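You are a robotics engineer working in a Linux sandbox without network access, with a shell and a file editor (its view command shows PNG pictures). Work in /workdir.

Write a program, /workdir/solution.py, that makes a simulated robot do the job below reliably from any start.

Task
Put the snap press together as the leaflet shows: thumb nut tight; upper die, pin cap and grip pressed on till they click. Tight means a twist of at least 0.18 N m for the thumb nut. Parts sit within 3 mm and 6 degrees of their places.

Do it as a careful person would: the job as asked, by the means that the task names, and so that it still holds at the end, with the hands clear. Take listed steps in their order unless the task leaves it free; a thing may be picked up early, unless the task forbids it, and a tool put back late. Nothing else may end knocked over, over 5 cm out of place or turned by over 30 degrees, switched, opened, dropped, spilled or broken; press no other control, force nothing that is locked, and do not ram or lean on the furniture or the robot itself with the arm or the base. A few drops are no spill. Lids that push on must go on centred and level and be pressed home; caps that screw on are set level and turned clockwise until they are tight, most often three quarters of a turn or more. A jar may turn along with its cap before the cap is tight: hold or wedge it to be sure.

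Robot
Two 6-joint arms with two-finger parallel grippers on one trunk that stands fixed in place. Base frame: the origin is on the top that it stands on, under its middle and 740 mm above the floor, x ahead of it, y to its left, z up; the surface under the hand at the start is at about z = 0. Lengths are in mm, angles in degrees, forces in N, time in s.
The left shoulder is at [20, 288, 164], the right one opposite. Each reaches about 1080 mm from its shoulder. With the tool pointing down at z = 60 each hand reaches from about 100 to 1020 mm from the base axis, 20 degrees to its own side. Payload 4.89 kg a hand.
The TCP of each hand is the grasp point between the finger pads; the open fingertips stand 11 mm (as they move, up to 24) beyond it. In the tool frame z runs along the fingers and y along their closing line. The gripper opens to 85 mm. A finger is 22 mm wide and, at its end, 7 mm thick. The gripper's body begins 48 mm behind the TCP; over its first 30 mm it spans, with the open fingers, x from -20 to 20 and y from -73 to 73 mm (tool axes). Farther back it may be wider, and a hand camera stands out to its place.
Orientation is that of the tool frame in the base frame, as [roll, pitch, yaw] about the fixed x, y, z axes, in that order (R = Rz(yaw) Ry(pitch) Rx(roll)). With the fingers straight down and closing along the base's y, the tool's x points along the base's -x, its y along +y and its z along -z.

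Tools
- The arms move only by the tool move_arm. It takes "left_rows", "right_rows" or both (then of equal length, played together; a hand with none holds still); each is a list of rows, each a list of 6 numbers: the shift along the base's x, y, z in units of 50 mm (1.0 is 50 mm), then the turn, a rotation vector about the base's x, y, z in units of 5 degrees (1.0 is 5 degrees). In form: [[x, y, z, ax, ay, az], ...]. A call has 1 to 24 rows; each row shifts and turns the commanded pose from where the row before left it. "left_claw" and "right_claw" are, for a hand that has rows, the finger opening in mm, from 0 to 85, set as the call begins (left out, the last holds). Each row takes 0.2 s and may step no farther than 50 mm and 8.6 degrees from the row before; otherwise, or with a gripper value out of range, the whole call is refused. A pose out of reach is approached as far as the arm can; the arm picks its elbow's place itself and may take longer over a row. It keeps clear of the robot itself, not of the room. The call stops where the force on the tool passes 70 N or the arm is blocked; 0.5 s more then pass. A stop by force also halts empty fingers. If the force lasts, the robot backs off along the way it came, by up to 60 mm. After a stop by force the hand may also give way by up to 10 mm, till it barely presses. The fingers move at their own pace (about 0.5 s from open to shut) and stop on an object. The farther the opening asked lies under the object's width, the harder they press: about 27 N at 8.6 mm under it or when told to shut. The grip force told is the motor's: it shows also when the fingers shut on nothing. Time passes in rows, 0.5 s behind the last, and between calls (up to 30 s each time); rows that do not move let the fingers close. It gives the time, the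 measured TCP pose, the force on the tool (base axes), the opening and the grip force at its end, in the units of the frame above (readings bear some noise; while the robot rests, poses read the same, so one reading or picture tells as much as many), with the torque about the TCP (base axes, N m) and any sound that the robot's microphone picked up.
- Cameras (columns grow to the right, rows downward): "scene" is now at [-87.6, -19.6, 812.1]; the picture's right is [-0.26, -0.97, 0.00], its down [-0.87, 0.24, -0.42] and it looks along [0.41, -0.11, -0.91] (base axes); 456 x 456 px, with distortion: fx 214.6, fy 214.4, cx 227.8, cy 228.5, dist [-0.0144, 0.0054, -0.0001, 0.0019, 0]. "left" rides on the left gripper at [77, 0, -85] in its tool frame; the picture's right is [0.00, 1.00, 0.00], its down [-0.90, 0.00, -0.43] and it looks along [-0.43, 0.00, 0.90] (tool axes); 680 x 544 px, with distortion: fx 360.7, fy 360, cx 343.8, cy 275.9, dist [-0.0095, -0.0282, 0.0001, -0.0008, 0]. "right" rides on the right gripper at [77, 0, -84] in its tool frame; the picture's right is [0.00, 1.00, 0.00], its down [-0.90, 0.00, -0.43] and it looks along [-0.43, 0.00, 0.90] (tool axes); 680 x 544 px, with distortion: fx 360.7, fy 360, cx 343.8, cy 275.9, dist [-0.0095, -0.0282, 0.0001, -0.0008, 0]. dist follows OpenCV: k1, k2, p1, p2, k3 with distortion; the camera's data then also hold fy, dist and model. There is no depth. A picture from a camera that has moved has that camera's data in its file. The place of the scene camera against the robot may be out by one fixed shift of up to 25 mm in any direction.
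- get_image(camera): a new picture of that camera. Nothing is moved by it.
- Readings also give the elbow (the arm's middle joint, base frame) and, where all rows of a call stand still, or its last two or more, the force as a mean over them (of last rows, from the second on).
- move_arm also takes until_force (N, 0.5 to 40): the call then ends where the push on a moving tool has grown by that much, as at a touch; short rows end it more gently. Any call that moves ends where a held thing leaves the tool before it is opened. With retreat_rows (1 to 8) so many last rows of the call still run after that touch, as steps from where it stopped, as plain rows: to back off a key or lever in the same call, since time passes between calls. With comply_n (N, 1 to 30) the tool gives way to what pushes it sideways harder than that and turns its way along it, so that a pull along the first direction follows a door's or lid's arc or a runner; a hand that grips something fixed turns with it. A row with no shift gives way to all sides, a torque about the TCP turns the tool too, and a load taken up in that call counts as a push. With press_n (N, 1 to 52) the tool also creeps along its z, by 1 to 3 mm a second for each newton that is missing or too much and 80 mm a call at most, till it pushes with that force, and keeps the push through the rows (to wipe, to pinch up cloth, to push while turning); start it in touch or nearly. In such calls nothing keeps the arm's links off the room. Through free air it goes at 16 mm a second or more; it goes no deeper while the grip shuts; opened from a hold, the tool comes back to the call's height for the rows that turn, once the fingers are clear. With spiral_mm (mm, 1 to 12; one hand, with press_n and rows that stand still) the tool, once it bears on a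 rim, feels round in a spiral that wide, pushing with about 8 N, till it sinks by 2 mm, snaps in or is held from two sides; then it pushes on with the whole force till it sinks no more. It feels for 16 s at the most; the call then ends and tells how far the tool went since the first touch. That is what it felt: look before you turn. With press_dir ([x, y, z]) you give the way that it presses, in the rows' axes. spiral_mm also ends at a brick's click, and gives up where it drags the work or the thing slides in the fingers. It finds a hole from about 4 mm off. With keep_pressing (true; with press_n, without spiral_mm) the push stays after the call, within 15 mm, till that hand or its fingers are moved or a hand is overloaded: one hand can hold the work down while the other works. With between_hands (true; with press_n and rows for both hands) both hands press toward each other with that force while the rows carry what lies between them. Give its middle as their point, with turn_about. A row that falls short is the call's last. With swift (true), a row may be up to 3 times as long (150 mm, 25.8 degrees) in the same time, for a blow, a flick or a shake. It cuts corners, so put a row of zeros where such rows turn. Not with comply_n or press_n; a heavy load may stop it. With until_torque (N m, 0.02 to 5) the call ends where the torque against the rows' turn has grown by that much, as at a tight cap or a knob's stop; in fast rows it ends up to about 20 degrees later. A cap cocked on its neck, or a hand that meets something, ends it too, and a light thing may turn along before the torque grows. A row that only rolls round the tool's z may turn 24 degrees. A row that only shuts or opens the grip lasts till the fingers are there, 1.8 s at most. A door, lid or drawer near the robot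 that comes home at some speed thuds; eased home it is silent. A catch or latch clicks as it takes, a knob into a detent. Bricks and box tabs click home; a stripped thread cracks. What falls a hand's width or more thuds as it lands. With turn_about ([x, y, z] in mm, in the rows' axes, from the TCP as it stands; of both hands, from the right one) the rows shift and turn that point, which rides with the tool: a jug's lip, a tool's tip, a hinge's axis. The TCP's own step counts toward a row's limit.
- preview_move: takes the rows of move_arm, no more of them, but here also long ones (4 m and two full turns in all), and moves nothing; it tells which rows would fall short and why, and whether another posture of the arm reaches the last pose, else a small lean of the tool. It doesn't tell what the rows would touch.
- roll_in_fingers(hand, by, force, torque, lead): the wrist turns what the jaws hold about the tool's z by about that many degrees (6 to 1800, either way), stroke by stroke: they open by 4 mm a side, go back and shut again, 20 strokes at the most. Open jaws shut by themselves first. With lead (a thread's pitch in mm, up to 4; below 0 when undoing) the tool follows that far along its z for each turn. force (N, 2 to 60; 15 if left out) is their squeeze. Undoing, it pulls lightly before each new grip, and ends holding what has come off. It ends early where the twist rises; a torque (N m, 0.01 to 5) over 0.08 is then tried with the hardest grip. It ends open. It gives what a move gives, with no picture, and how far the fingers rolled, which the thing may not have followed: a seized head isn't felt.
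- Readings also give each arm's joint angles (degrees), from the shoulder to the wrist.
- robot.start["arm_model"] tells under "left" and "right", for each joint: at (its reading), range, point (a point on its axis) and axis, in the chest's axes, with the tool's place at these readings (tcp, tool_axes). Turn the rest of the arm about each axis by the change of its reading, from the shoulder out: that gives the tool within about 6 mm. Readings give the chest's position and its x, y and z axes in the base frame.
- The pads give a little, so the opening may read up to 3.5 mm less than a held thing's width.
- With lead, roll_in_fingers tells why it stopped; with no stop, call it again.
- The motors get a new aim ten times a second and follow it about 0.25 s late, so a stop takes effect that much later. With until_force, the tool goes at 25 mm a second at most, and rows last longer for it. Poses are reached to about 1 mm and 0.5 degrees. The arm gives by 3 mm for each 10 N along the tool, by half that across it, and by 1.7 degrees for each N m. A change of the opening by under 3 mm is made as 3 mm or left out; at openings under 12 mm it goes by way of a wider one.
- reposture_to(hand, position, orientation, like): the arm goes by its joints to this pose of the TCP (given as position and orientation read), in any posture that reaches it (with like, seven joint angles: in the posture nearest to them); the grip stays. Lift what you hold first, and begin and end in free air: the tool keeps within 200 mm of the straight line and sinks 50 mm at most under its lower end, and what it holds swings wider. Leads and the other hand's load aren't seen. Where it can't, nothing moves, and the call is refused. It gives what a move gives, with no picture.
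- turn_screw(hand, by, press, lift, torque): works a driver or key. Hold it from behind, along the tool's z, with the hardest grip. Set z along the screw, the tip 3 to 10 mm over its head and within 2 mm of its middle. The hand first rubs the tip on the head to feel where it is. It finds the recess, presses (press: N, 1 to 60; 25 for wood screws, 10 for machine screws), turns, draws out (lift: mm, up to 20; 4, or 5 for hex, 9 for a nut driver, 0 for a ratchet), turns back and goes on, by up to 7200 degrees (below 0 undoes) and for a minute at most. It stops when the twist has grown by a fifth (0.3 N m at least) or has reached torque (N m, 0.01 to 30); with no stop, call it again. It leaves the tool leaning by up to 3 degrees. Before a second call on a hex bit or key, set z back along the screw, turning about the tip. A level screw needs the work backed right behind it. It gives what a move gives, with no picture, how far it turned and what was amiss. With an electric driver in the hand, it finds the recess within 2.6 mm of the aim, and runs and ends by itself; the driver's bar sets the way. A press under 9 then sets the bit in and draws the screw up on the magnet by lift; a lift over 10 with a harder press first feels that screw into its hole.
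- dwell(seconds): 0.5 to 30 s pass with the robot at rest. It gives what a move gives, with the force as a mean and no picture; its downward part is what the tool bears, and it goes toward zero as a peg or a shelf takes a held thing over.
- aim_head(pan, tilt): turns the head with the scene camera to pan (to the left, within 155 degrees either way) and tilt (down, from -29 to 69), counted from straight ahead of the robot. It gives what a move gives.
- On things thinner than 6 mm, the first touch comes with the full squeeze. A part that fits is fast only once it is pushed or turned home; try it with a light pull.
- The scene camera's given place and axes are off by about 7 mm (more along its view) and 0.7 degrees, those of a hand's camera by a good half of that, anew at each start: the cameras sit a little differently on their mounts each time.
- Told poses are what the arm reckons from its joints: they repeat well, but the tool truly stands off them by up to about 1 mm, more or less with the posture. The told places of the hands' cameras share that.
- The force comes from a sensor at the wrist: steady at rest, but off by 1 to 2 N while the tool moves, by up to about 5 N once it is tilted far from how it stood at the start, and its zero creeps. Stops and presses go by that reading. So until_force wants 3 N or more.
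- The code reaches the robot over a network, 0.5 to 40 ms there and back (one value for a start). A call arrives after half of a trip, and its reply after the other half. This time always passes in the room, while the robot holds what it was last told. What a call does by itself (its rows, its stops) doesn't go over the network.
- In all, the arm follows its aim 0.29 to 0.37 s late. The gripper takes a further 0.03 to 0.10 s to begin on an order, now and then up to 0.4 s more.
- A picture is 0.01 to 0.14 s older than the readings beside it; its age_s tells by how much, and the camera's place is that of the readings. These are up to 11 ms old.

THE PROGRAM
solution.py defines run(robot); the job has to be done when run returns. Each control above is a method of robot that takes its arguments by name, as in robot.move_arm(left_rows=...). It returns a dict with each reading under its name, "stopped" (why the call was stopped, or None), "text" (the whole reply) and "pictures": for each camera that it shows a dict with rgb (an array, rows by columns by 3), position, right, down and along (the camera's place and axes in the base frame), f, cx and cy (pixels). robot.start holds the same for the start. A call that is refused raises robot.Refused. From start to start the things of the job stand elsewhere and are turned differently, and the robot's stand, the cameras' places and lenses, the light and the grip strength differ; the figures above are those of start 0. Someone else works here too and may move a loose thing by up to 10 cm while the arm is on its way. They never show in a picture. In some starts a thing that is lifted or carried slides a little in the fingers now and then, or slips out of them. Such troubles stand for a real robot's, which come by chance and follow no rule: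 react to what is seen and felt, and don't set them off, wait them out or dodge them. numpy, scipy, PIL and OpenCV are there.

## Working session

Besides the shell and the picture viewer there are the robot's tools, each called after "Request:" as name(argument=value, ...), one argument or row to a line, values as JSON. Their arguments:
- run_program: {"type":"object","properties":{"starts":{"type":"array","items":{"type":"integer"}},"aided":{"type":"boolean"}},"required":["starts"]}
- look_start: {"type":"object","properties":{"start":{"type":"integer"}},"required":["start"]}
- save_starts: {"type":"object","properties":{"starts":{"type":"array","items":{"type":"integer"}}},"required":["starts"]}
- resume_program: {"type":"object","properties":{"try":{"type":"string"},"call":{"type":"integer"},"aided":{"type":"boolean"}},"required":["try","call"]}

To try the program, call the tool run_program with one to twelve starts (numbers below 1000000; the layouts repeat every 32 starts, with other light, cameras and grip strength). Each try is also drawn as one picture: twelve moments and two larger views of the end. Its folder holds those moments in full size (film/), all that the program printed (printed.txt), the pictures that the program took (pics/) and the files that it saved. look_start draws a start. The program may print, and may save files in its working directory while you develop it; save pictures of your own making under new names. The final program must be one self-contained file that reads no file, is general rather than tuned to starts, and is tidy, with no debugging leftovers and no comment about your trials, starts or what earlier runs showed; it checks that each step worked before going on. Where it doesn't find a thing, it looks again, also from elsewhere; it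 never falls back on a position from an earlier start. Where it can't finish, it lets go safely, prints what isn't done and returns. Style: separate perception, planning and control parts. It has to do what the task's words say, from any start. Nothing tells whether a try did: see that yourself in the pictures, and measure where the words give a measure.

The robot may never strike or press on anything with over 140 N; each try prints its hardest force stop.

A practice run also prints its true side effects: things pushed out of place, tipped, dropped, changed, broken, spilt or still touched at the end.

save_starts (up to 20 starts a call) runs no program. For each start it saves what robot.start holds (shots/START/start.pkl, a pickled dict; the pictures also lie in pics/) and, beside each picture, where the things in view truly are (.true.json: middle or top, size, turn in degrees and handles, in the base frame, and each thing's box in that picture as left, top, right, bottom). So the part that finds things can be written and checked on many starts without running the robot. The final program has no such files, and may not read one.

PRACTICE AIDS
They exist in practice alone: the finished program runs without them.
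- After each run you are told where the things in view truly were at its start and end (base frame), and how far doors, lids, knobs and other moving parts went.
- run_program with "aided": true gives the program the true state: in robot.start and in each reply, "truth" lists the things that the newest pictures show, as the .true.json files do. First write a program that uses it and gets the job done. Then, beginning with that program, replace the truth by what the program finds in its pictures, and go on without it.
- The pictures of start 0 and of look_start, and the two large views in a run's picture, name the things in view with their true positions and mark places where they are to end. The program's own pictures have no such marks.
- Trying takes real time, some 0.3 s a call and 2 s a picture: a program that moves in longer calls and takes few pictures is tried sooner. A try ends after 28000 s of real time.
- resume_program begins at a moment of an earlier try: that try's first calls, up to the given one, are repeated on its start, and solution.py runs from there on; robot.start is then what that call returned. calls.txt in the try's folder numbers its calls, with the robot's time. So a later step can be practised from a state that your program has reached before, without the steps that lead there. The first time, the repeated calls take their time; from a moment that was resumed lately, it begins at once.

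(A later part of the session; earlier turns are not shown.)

```bash
cd /workdir && cat src/c_perception.py
```

```text
# =============================================================================
# Perception
# =============================================================================

def ramp(values, zero, one):
    return np.clip((values - zero) / (one - zero), 0, 1)


def disc(width):
    return cv2.getStructuringElement(cv2.MORPH_ELLIPSE, (width, width))


def likeness_of(colour, red, blue, image):
    """How much each pixel looks like a colour, from its log(R / G) and log(B / G)."""
    if colour == "green":
        return ramp(red, -0.05, -0.2) * ramp(blue, 0.0, -0.1)
    if colour == "red":
        return ramp(red + blue, 0.3, 0.42)
    if colour == "brown":
        return ramp(red + blue / 2, 0.03, 0.08) * ramp(red + blue, 0.26, 0.18)
    if colour == "bench":
        return ramp(red + blue / 2, 0.08, 0.04) * ramp(red - blue, 0.14, 0.26) * ramp(red + blue, -0.4, -0.28)
    if colour == "brass":
        brass = ramp(red + blue, -0.25, -0.45) * ramp(red, -0.1, 0.0)
        glare = ramp(image[..., 1], 0.8, 0.92) * cv2.dilate(brass, disc(17))
        return np.maximum(brass, glare)
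    grey = ramp(red - blue, 0.32, 0.14) * ramp(red, -0.2, -0.1)
    if colour == "paper":
        bright = ramp(image[..., 1] / np.percentile(image[..., 1], 90), 0.66, 0.76).astype(np.float32)
        return cv2.morphologyEx(grey * bright, cv2.MORPH_CLOSE, np.ones((41, 41)))
    if colour == "wire":
        shade = np.log(image[..., 1] + 0.05)
        streaks = cv2.blur(np.abs(shade - cv2.medianBlur(shade, 5)), (5, 5))
        streaks = ramp(cv2.morphologyEx(streaks, cv2.MORPH_CLOSE, disc(5)), 0.012, 0.03)
        return np.maximum(streaks, grey * 0.5) * cv2.dilate(ramp(red - blue, 0.4, 0.25), disc(5))
    return grey


BENCH = (120, 620), (-680, 680)
FLOOR = Box((-400, 1000), (-1000, 1000), (-100, -3)).solid
BENCH_TINT = np.array([0.13, -0.27])


class Thing:
    """A rigid thing of the scene at the pose where it is believed to be."""

    def __init__(self, name, model, pose):
        self.name, self.model, self.pose = name, model, pose

    @property
    def solids(self):
        return self.model.solids.moved(self.pose)

    @property
    def centre(self):
        return carry(self.pose, self.model.centre)

    @property
    def middle(self):
        """Its own axes, set at its centre."""
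        return self.pose @ shift(*self.model.centre)

    @property
    def balls(self):
        return placed(self.pose, self.model.balls)

    @property
    def is_level(self):
        """Whether its z stands upright or lies flat."""
        return not 0.01 < abs(self.pose[2, 2]) < 0.99995

    def is_near(self, pose, distance, angle):
        axes = (2,) if self.model.is_round else (0, 2)
        return (np.linalg.norm(self.centre - self.at(pose).centre) < distance
                and all(angle_between(self.pose[:3, axis], pose[:3, axis]) < angle for axis in axes))

    def at(self, pose):
        return Thing(self.name, self.model, pose)

    def about_centre(self, move):
        return self.at(self.middle @ move @ shift(*-self.model.centre))


class Camera:
    """What is learnt about a camera: how it sits against its told pose, and its colour cast."""

    def __init__(self):
        self.pose, self.cast = SAME, None

    def balance(self, tints):
        """Takes the cast from the bench, which fills most of the camera's first picture."""
        offsets = tints.reshape(-1, 2)[::7] - BENCH_TINT
        counts, *bins = np.histogram2d(*offsets.T, bins=25, range=[(-0.125, 0.125)] * 2)
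        peak = np.unravel_index(cv2.GaussianBlur(counts, (0, 0), 1.5).argmax(), counts.shape)
        self.cast = np.array([edges[k] + 0.005 for edges, k in zip(bins, peak)], np.float32)


def paint(hulls, corner, size):
    """The mask of these convex patches in a window of a picture."""
    mask = np.zeros(size[::-1], np.uint8)
    for pixels in hulls:
        cv2.fillConvexPoly(mask, cv2.convexHull(np.round((pixels - corner) * 8).astype(np.int32)), 1, shift=3)
    return mask


class Lens:
    """Where a camera stands and how it projects; hands are the grippers as they stood."""

    def __init__(self, picture, frame, hands):
        self.frame, self.hands = frame, hands
        self.hand_solids = Solids.union([hand.solids for hand in hands]).grown(1.5)
        self.focal = np.array([picture["f"], picture.get("fy", picture["f"])])
        self.middle = np.array([picture["cx"], picture["cy"]])
        self.distortion = picture.get("dist", np.zeros(5))
        self.size = np.array(picture["rgb"].shape[1::-1])

    @property
    def eye(self):
        return self.frame[:3, 3]

    def project(self, points):
        local = carry(inverse(self.frame), points)
        flat = local[..., :2] / np.maximum(local[..., 2:], 1)
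        square = np.minimum((flat ** 2).sum(-1, keepdims=True), 2)
        k1, k2, p1, p2, k3 = self.distortion
        skew = np.array([p2, p1])
        scale = 1 + square * (k1 + square * (k2 + square * k3)) + 2 * (flat @ skew)[..., None]
        return np.clip((flat * scale + square * skew) * self.focal + self.middle, -9000, 9000)

    def frames(self, pixels, border=4):
        return ((pixels > border) & (pixels < self.size - 1 - border)).all(-1)

    def hulls(self, pose, pieces):
        """The convex pieces of a thing at this pose, as far as they lie ahead of the camera, as pixels."""
        found = []
        for corners in (carry(pose, piece) for piece in pieces):
            depths = (corners - self.eye)[:, None] @ self.frame[:3, 2] - 25
            ahead = depths[:, 0] > 0
            if ahead.all():
                found.append(self.project(corners))
            elif ahead.any():
                shares = depths[ahead, None] / (depths[ahead, None] - depths[~ahead])
                cuts = corners[ahead, None] + shares * (corners[~ahead] - corners[ahead, None])
                found.append(self.project(np.vstack([corners[ahead], *cuts])))
        return found

    def silhouette(self, things, trim=True):
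        return paint([hull for thing in things
                      for hull in self.hulls(thing.pose, thing.model.all_hulls if trim else thing.model.hulls)],
                     (0, 0), self.size)

    def outline(self, thing, others):
        """Points, pixels and pixel normals of the edges of a thing that can be seen."""
        edges = thing.model.outline(carry(inverse(thing.pose), self.eye))
        points = carry(thing.pose, edges[:, :3])
        pixels = self.project(points)
        blockers = (others.grown(-1) + self.hand_solids).in_line(thing.centre, self.eye, thing.model.radius)
        seen = self.frames(pixels) & ~blockers.hide(points, self.eye)
        points, pixels = points[seen], pixels[seen]
        tangents = unit(self.project(points + 0.2 * edges[seen, 3:] @ thing.pose[:3, :3].T) - pixels)
        return points, pixels, tangents[:, ::-1] * (-1, 1)


def sample(image, pixels):
    pixels = pixels.astype(np.float32)
    return cv2.remap(image, pixels[..., 0], pixels[..., 1], cv2.INTER_CUBIC if image.ndim == 3 else cv2.INTER_LINEAR,
                     borderMode=cv2.BORDER_REPLICATE)


class View(Lens):
    """A picture; pose is the small error with which the arm held the camera for it."""

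    def __init__(self, picture, camera, hands, pads):
        self.pads = pads
        self.told = shift(*picture["position"])
        self.told[:3, :3] = Rotation.from_matrix(
            np.column_stack([picture[axis] for axis in ("right", "down", "along")])).as_matrix()
        self.camera, self.pose = camera, SAME
        super().__init__(picture, None, hands)
        self.refresh()
        self.image = cv2.GaussianBlur(picture["rgb"].astype(np.float32) / 255, (0, 0), 0.7)
        self._likeness = {}
        if camera.cast is None:
            camera.balance(self.tints)

    @property
    def tints(self):
        logs = np.log(cv2.GaussianBlur(self.image, (0, 0), 0.7) + 0.025)
        return logs[..., ::2] - logs[..., 1:2]

    def covered(self):
        """The pixels that the robot's hands take up."""
        return self.silhouette(self.hands)

    def refresh(self):
        self.frame = self.told @ self.camera.pose @ self.pose

    def carried_to(self, pose, load, others):
        """The sighting of the hand's own load in this view, as if all had been carried along to another tool pose."""
        view, move = copy.copy(self), pose @ inverse(self.pads.pose)
        view.told, view.hand_solids = move @ self.told, self.hand_solids.moved(move)
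        view.refresh()
        return view, load, others.moved(move)

    def likeness(self, colour):
        """The map of a colour; the last few are kept."""
        if colour not in self._likeness:
            tints = self.tints - self.camera.cast
            self._likeness = dict(list(self._likeness.items())[-2:])
            self._likeness[colour] = likeness_of(colour, tints[..., 0], tints[..., 1], self.image)
        return self._likeness[colour]

    def cross_sections(self, thing, pixels, normals, steps):
        """Along each normal: how strong an edge there is, and how the thing's colour ends there."""
        tangents = normals[:, ::-1] * (-1, 1)
        lines = pixels[:, None] + normals[:, None] * steps[:, None]
        shades = sum(sample(self.image, lines + aside * tangents[:, None]) for aside in (-1.2, 0, 1.2)) / 3
        slopes = np.linalg.norm(np.gradient(shades, steps, axis=1), axis=2)
        slopes /= np.sqrt(shades.mean((1, 2)) + 0.02)[:, None]
        flanks = pixels[:, None] + normals[:, None] * np.array([[-2.0], [2.0]])
        inside = sample(self.silhouette([thing], trim=False), flanks)
        outward = inside[:, :1].astype(float) - inside[:, 1:]
        width = round(4 / (steps[1] - steps[0]))
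        kernel = np.r_[np.ones(width), 0, -np.ones(width)][None] / width
        fall = cv2.filter2D(sample(self.likeness(thing.model.colour), lines), -1, kernel,
                            borderType=cv2.BORDER_REPLICATE)
        return slopes, fall * outward

    def match(self, thing, pixels, normals, reach):
        """How far along each normal the edge really lies, and how much to trust that."""
        steps = np.arange(-reach - 4, reach + 4.1, 0.5)
        slopes, fall = self.cross_sections(thing, pixels, normals, steps)
        peaks = (slopes >= np.roll(slopes, 1, 1)) & (slopes > np.roll(slopes, -1, 1)) & (np.abs(steps) <= reach)
        quality = peaks * slopes / (slopes + 0.08) * np.maximum(0.5 + fall, 0.1)
        best = np.clip((quality * np.exp(-(steps / reach) ** 2)).argmax(1), 1, len(steps) - 2)
        rows = np.arange(len(best))
        before, top, after = (slopes[rows, best + k] for k in (-1, 0, 1))
        fine = np.clip((before - after) / np.minimum(2 * (before - 2 * top + after), -1e-9), -0.5, 0.5)
        return steps[best] + 0.5 * fine, quality[rows, best] * (top > 0.025)


SLACK = (0.5, 0.5, 0.5, 0.08, 0.08, 0.08)
BETWEEN_ARMS = (1, 1, 1, 0.12, 0.12, 0.12)
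ON_BENCH = (10, 10, 0, 0, 0, 10)
IN_FINGERS = (2, 0.25, 2, 0.5, 2, 0.5)
ASKEW_IN_FINGERS = (2, 0.4, 2, 1, 3, 1)
LOOSE_IN_FINGERS = (3, 0.5, 3, 4, 4, 4)


def solids_of(things):
    return Solids.union([thing.solids for thing in things])


def sightings(thing, views, known):
    """What a fit of a thing rests on: each view, with the solids that may hide the thing in it."""
    others = solids_of(other for other in known if other.name != thing.name)
    return [(view, thing, others) for view in views]


def fit(seen, freedoms, reaches=(6, 4, 3, 2, 2), focus=None):
    """Adjusts poses so that the edges of the things seen fall on the edges in the pictures.

    A freedom is (owner, spreads) or (owner, spreads, frame): the owner's pose may
    shift along and turn about the frame's axes by about so much.  Owners are
    things, cameras or views.  If a focus is given, the edges near that point count most.
    """
    owners = [freedom[0] for freedom in freedoms]
    frames = [freedom[2] if len(freedom) > 2 else freedom[0].middle if isinstance(freedom[0], Thing) else None
              for freedom in freedoms]
    firsts = [owner.pose for owner in owners]
    firmness = 1 / np.maximum(np.concatenate([freedom[1] for freedom in freedoms]), 1e-4) ** 2
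    change = np.zeros(6 * len(owners))
    for reach in reaches:
        equations = []
        for view, thing, others in seen:
            points, pixels, normals = view.outline(thing, others)
            if len(points) < 4:
                continue
            local = carry(inverse(view.frame), points)
            sideways = normals * view.focal / local[:, 2:]
            pull = np.column_stack([sideways, -(sideways * local[:, :2]).sum(1) / local[:, 2]]) @ view.frame[:3, :3].T
            rates = np.zeros((len(points), len(change)))
            for k, owner in enumerate(owners):
                if owner in (thing, view, view.camera):
                    frame, sign = (frames[k], 1) if owner is thing else (view.frame, -1)
                    origin = carry(frame, change[6 * k:6 * k + 3] * (owner is thing))
                    twist = np.radians(np.cross(points - origin, pull))
                    rates[:, 6 * k:6 * k + 6] = sign * np.hstack([pull @ frame[:3, :3], twist @ frame[:3, :3]])
            offsets, trust = view.match(thing, pixels, normals, reach)
            if focus is not None:
                trust = trust * 2 / (1 + ((points - focus) ** 2).sum(1) / 45 ** 2)
            equations.append((rates, offsets, trust))
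        if not equations:
            return
        rates, offsets, trust = (np.concatenate(part) for part in zip(*equations))
        step = np.zeros_like(change)
        for width in (reach, reach / 2, reach / 3, reach / 3):
            weights = trust / (1 + ((offsets - rates @ step) / width) ** 2) ** 2 / max(1, reach / 3) ** 2
            step = np.linalg.solve(rates.T @ (rates * weights[:, None]) + np.diag(firmness),
                                   rates.T @ (weights * offsets) - firmness * change)
        change += step
        for owner, frame, first, amounts in zip(owners, frames, firsts, change.reshape(-1, 6)):
            move = shift(*amounts[:3]) @ turn(*amounts[3:])
            owner.pose = first @ move if frame is None else frame @ move @ inverse(frame) @ first
        for view, _, _ in seen:
            view.refresh()


def edge_grades(seen):
    """From 0 to 1, how well the pictures bear out each piece of edge of the things seen."""
    grades = []
    for view, thing, others in seen:
        _, pixels, normals = view.outline(thing, others)
        if len(pixels) >= 4:
            steps = np.arange(-5, 5.1, 0.5)
            slopes, _ = view.cross_sections(thing, pixels, normals, steps)
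            close = slopes[:, np.abs(steps) <= 0.6].max(1)
            beside = np.median(slopes[:, np.abs(steps) > 1.6], axis=1)
            grades += list(np.clip((close - beside) / (close + 0.04), 0, 1))
    return grades


def sharpness(seen):
    grades = edge_grades(seen)
    return sum(grades) / (len(grades) + 5)


def calibrate(press, views, known):
    """Learns the pose of the press and how the cameras sit, from the press and the finger pads.

    Tells whether all views bear the result out; if they don't, it has begun anew from several guesses.
    """
    seen, guess = sightings(press, views, known), press.pose
    cameras = list(dict.fromkeys(view.camera for view in views))
    freedoms = [(press, (5, 5, 0, 0, 0, 3))] + [(camera, (3, 3, 7, 0.4, 0.4, 0.4)) for camera in cameras]
    for x, y in sorted(itertools.product((0, -7, 7), repeat=2), key=np.linalg.norm):
        press.pose = shift(x, y, 0) @ guess
        for view in views:
            view.pose = view.camera.pose = SAME
            view.refresh()
        fit(seen, freedoms, (36, 30, 24, 20, 16, 12, 8, 6, 4, 3))
        fingers = [copy.copy(view) for view in views]
        for view in fingers:
            view.hand_solids = Solids()
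        fit(seen + [(view, view.pads, Solids()) for view in fingers],
            freedoms + [(view, SLACK) for view in views], (6, 4, 3, 2, 2, 2))
        if min(sharpness([sighting]) for sighting in seen) > 0.38:
            return True
    return False


def follow_up(thing, views, known):
    """Corrects the pose of a thing that lies still by the last of these views; tells whether it may be there."""
    if len(edge_grades(sightings(thing, views[-1:], known))) < 12:
        return True
    lean = 0.2 if thing.is_level and abs(thing.pose[2, 2]) > 0.5 else 2
    spreads = (2, 2, 1, lean, lean, 0 if thing.model.is_round else 2)
    for reaches, slack in (((6, 4, 3, 2, 2), SLACK), ((14, 10, 6, 4, 3, 2), BETWEEN_ARMS)):
        fit(sightings(thing, views, known), [(thing, spreads)] + [(view, slack) for view in views[:-1]], reaches)
        grade = sharpness(sightings(thing, views[-1:], known))
        if grade > 0.4:
            break
    return grade > 0.25


def follow_slip(thing, pinch, seen):
    """Corrects the pose of a held thing, which may have slid and turned between the pads, about their pinch.

    The first sighting is the hand's own; the views of the others are corrected too.
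    A pose is graded by all the edges that speak for it, so that it gains nothing by being hidden.
    """
    count = len(edge_grades(seen)) + 5

    def tried(x, z, angle, spreads):
        guess = thing.at(pinch @ shift(x, 0, z) @ turn(0, angle, 0) @ inverse(pinch) @ thing.pose)
        anew = [(copy.copy(view), guess, others) for view, _, others in seen]
        fit(anew, [(guess, spreads, pinch)] + [(view, BETWEEN_ARMS) for view, _, _ in anew[1:]], (8, 6, 4, 3, 2))
        grades = np.array(edge_grades(anew))
        sunk = -seen[-1][2].grown(-2).clearance(guess.balls, 0)
        return 0.25 + (grades - 0.25).sum() / max(count, len(grades)) - 0.03 * sunk, anew

    grade, found = tried(0, 0, 0, IN_FINGERS)
    for doubtful, gain, slips in (
            (0.55, 0.05, itertools.product((-6, 0, 6), (-6, 0, 6), (-16, -8, 0, 8, 16), [ASKEW_IN_FINGERS])),
            (0.38, 0.12, itertools.product((-8, 0, 8), (-8, 0, 8), range(-48, 49, 12), [LOOSE_IN_FINGERS]))):
        if grade < doubtful:
            (best, other), = by_score(itertools.starmap(tried, slips), 1)
            if best > max(grade, 0.3) + max(gain, 10 / count):
                grade, found = best, other
    for (view, _, _), (corrected, guess, _) in zip(seen, found):
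        view.pose, thing.pose = corrected.pose, guess.pose
        view.refresh()


class Patches:
    """The patches of one colour in a view that no known thing accounts for."""

    def __init__(self, view, colour, known):
        def beside(taken):
            return 1 - cv2.dilate(taken | view.covered, disc(5)).astype(np.float32)

        known = [thing for thing in known if (thing.model.colour == "brown") == (colour == "brown")]
        alike = [hull for thing in known for hull in view.hulls(thing.pose, thing.model.hulls_like(colour))]
        self.view, self.open = view, beside(view.silhouette(known))
        self.map = (cv2.morphologyEx(view.likeness(colour), cv2.MORPH_CLOSE, disc(3))
                    * beside(paint(alike, (0, 0), view.size)))

    def shows(self, points):
        pixels = self.view.project(points)
        return self.view.frames(pixels) & (sample(self.view.covered, pixels) == 0)

    def blobs(self, points, girth):
        """How much the points lie in the middle of a patch about so thick."""
        widths = girth * self.view.focal[0] / np.linalg.norm(points - self.view.eye, axis=-1)
        sizes = np.round(np.log(widths) / 0.3)
        pixels, shown, scores = self.view.project(points), self.shows(points), np.zeros(widths.shape)
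        for size in np.unique(sizes[shown]):
            inner, outer = (cv2.blur(self.map, (round(math.exp(0.3 * size) * times) | 1,) * 2) for times in (0.8, 2.2))
            scores += (shown & (sizes == size)) * sample(inner - outer, pixels)
        return scores

    def overlap(self, thing, apron):
        """The areas that a thing's silhouette and the patches there, or on an apron round it, share and cover."""
        hulls = self.view.hulls(thing.pose, thing.model.hulls)
        pixels = np.vstack(hulls or [np.full((1, 2), -99)])
        border = int(np.clip(max(0.15 * np.ptp(pixels, axis=0).min(),
                                 apron * self.view.focal[0] / np.linalg.norm(thing.centre - self.view.eye)), 6, 60))
        low = np.clip(pixels.min(0) - border - 2, 0, self.view.size).astype(int)
        high = np.clip(pixels.max(0) + border + 2, 0, self.view.size).astype(int)
        if (high <= low).any():
            return 0, 0
        window = np.s_[low[1]:high[1], low[0]:high[0]]
        mask = paint(hulls, low, high - low)
        rim = cv2.dilate(mask, np.ones((2 * border + 1,) * 2, np.uint8)) - mask
        shown = self.map[window]
        mirrors = paint(self.view.hulls(thing.pose, thing.model.mirrors), low, high - low)
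        due = np.maximum(shown, 0.2 + 0.8 * self.open[window] * (1 - mirrors))
        return (shown * mask).sum(), (due * mask + shown * rim).sum()


def overlap(thing, patches, apron=0.0):
    common, either = np.sum([patch.overlap(thing, apron) for patch in patches], axis=0)
    return common / (either + 1)


def climb(thing, patches, spreads):
    """Shifts and turns a thing, as far as its spreads let it, to where it overlaps best."""
    best = overlap(thing, patches)
    moves = [move for move, free in zip(np.diag([thing.model.radius / 12 + 1.5] * 3 + [9] * 3), spreads) if free]
    for scale, move, sign in itertools.product((1, 0.4), moves * 2, (1, -1)):
        step = shift(*sign * scale * move[:3]) @ turn(*sign * scale * move[3:])
        for _ in range(8):
            moved = thing.about_centre(step)
            score = overlap(moved, patches)
            if score <= best:
                break
            thing, best = moved, score
    return best, thing


def spots(patches, girth, region, count):
    """Places in a region (three spans) where the views agree on a patch about so thick.

    Each place that is taken counts against its neighbours, so that one large patch doesn't yield them all.
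    """
    def agreement(points):
        seen = sum((patch.shows(points) for patch in patches), np.zeros(points.shape[:2]))
        return sum(patch.blobs(points, girth) for patch in patches) / (seen + 1.0) * (seen >= min(2, len(patches)))

    step = max(3.0, girth / 8)
    grid = np.stack(np.meshgrid(spread(*region[0], step), spread(*region[1], step), spread(*region[2], 2 * step)), -1)
    grid = grid.reshape(len(grid), -1, 3)
    scores = np.vstack([agreement(rows) for rows in np.array_split(grid, 1 + grid.size // 400000)])
    scores, grid, found = scores[scores > 0.04], grid[scores > 0.04], []
    while len(found) < count and len(scores):
        found.append(grid[scores.argmax()])
        apart = np.linalg.norm((grid - found[-1])[:, :2], axis=1)
        scores = scores * (1 - 0.15 * (apart < 90))
        scores, grid = scores[apart > girth * 0.45], grid[apart > girth * 0.45]
    return found


APRON = 25.0


def likely_turns(model, upright_only):
    if upright_only:
        return [turn(0, 0, yaw) for yaw in (range(-30, 31, 10) if model is LEAFLET else range(0, 360, 15))]
    if model.is_round:
        return [turn(0, 0, yaw) @ turn(0, tilt, 0) for tilt, step in
                ((0, 360), (25, 60), (50, 30), (75, 22), (90, 22), (105, 22), (130, 45), (180, 360))
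                for yaw in range(0, 360, step)]
    return [turn(0, 0, yaw) @ turn(*lean) for yaw in range(0, 180, 10)
            for lean in ((0, 0, 0), (30, 0, 0), (-30, 0, 0), (90, 0, 0), (0, 90, 0))]


def by_score(entries, count):
    return sorted(entries, key=lambda entry: -entry[0])[:count]


def at_same_place(thing, others):
    """How many of some other guesses put a thing at much the same place."""
    return sum(np.linalg.norm(thing.centre - other.centre) < 20 + thing.model.radius / 3 for other in others)


def varied(entries, count, crowd):
    """The best of some entries (score, thing, ...), with no more than a crowd of them at one place."""
    kept = []
    for entry in by_score(entries, len(entries)):
        if at_same_place(entry[1], [other[1] for other in kept]) < crowd:
            kept.append(entry)
    return kept[:count]


def look_alikes(thing, patches):
    """Other poses in which a thing would show much the same silhouette, as (overlap, thing)."""
    model = thing.model
    if model.is_round:
        axes = UP, UP + 0.02, thing.pose[:3, 2] * (1, 1, 0) + 1e-6
        turns = [pointing(axis) @ twin for axis in axes for twin in model.twins]
        others = [thing.at(shift(*thing.centre) @ turned @ shift(*-model.centre)) for turned in turns]
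    else:
        others = [thing.about_centre(twin @ turn(*roll * model.length_axis))
                  for twin in model.twins for roll in range(-80, 81, 20)]
        others = [other for _, other in by_score(((overlap(other, patches), other) for other in others), 14)]
    return [climb(other, patches, (1, 1, 1)) for other in others]


def search(thing, views, known, region, upright_only=False, tried=(), ruled_out=()):
    """Looks for a thing in a region; gives (merit, thing) for the best poses, the best first.

    Poses to be tried besides may be given, and guesses that have proved wrong.  A merit runs from 0 to 1.
    """
    model, known = thing.model, [other for other in known if other.name != thing.name]
    spreads = ON_BENCH if upright_only else (10, 10, 10, 20, 20, 0 if model.is_round else 20)
    patches = [Patches(view, model.colour, known) for view in views]
    blockers, apron = solids_of(known).grown(-3), APRON * (model.colour == "grey")

    def witnesses(point):
        clear = [patch for patch in patches if patch.shows(point[None, None]).all()
                 and (upright_only or not blockers.hide(point[None] + 5 * UP, patch.view.eye).all())]
        return sorted(clear, key=lambda patch: np.linalg.norm(patch.view.eye - point))[:4] or patches

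    def rated(guess, near):
        seen = sightings(guess, [patch.view for patch in near], known)
        stands = model.is_round and guess.is_level and abs(guess.pose[2, 2]) > 0.5
        fit(seen, [(guess, (10, 10, 10, 0, 0, 0) if stands else spreads)], (8, 5, 4, 3, 2))
        stayed = any(guess.is_near(pose, 7, 10) for pose in tried)
        gap = 0 if upright_only or stayed else (blockers + FLOOR).clearance(guess.balls)
        sunk, afloat = max(-gap, 0), max(min(gap - 8, guess.balls[:, 2].min() - 30), 0)
        askew = 0.25 < abs(guess.pose[2, 2]) < 0.98
        overturned = not model.is_round and guess.pose[2, 2] < -0.95
        merit = (overlap(guess, near, apron) + 2 * sharpness(seen)) / 3
        merit += 0.02 * stands + 0.04 * stayed
        return merit - 0.02 * sunk - 0.005 * afloat - 0.03 * askew - 0.08 * overturned, guess

    rough, wide = [], np.ptp(region[0]) > 99 and not upright_only
    for spot in spots(patches, model.girth, region, 16 if wide else 8):
        near = witnesses(spot)
        guesses = (thing.at(shift(*spot) @ turned @ shift(*-model.centre))
                   for turned in likely_turns(model, upright_only))
        rough += by_score(((overlap(guess, near), guess, near) for guess in guesses), 2 if wide else 6)
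    climbed = [(climb(guess, near, spreads)[1], near) for _, guess, near in by_score(rough, 32 if wide else 14)]
    climbed = [(overlap(guess, near, apron * wide), guess, near) for guess, near in climbed
               if not at_same_place(guess, ruled_out)]
    starts = [(guess, near) for _, guess, near in varied(climbed, 10 if wide else 9, 2 if wide else 8)]
    starts += [(thing.at(pose), witnesses(thing.at(pose).centre)) for pose in tried]
    results = [rated(guess.about_centre(twin), near) for guess, near in starts for twin in model.twins]
    for _, guess in varied(results, 3 if wide else 1, 1):
        if upright_only:
            results = [rated(other, patches) for other in (climb(guess, patches, spreads)[1], guess)]
        else:
            near = witnesses(guess.centre)
            results += [rated(other, near) for _, other in look_alikes(guess, near)]
    return by_score(results, len(results))


def candidates(results, count):
    """The things at the most promising places that a search has given."""
    return [thing for merit, thing in varied(results, count, 1) if merit > 0.25]


def heaps(views, known, area=BENCH, cell=12.0):
    """Columns around what else lies on the bench: the places where no view shows the bare top."""
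    grid = np.stack(np.meshgrid(*(np.arange(*span, cell) for span in (*area, (cell / 2, 90)))), -1)
    strange, plain = 0, 0
    for view in views:
        pixels = view.project(grid.reshape(len(grid), -1, 3))
        tall = view.silhouette([thing for thing in known if thing.centre[2] > 80]) | view.covered
        shown = view.frames(pixels) & (sample(cv2.dilate(tall, disc(15)), pixels) == 0)
        usual = np.maximum(view.likeness("bench"), cv2.dilate(view.silhouette(known), disc(7)))
        usual = sample(usual, pixels) > 0.5
        strange, plain = strange + (shown & ~usual), plain + (shown & usual)
    filled = ((strange >= 2) & (plain <= strange / 4)).reshape(grid.shape[:3])
    ground = cv2.morphologyEx(filled[..., 0].astype(np.uint8), cv2.MORPH_OPEN, np.ones((3, 3), np.uint8))
    heights = ground * np.cumprod(filled, axis=2).sum(2) * cell
    return Solids.union([Solids.one(shift(*grid[i, j, 0, :2], 0), (cell / 2, cell / 2, heights[i, j]), False)
                         for i, j in np.argwhere(heights)])


def fringe_of(thing, views, known):
    """What else lies close by a thing, as finely as close views of it tell."""
    reach = thing.model.radius + 25
    return heaps(views, known, [(middle - reach, middle + reach) for middle in thing.centre[:2]], 4.0)
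```

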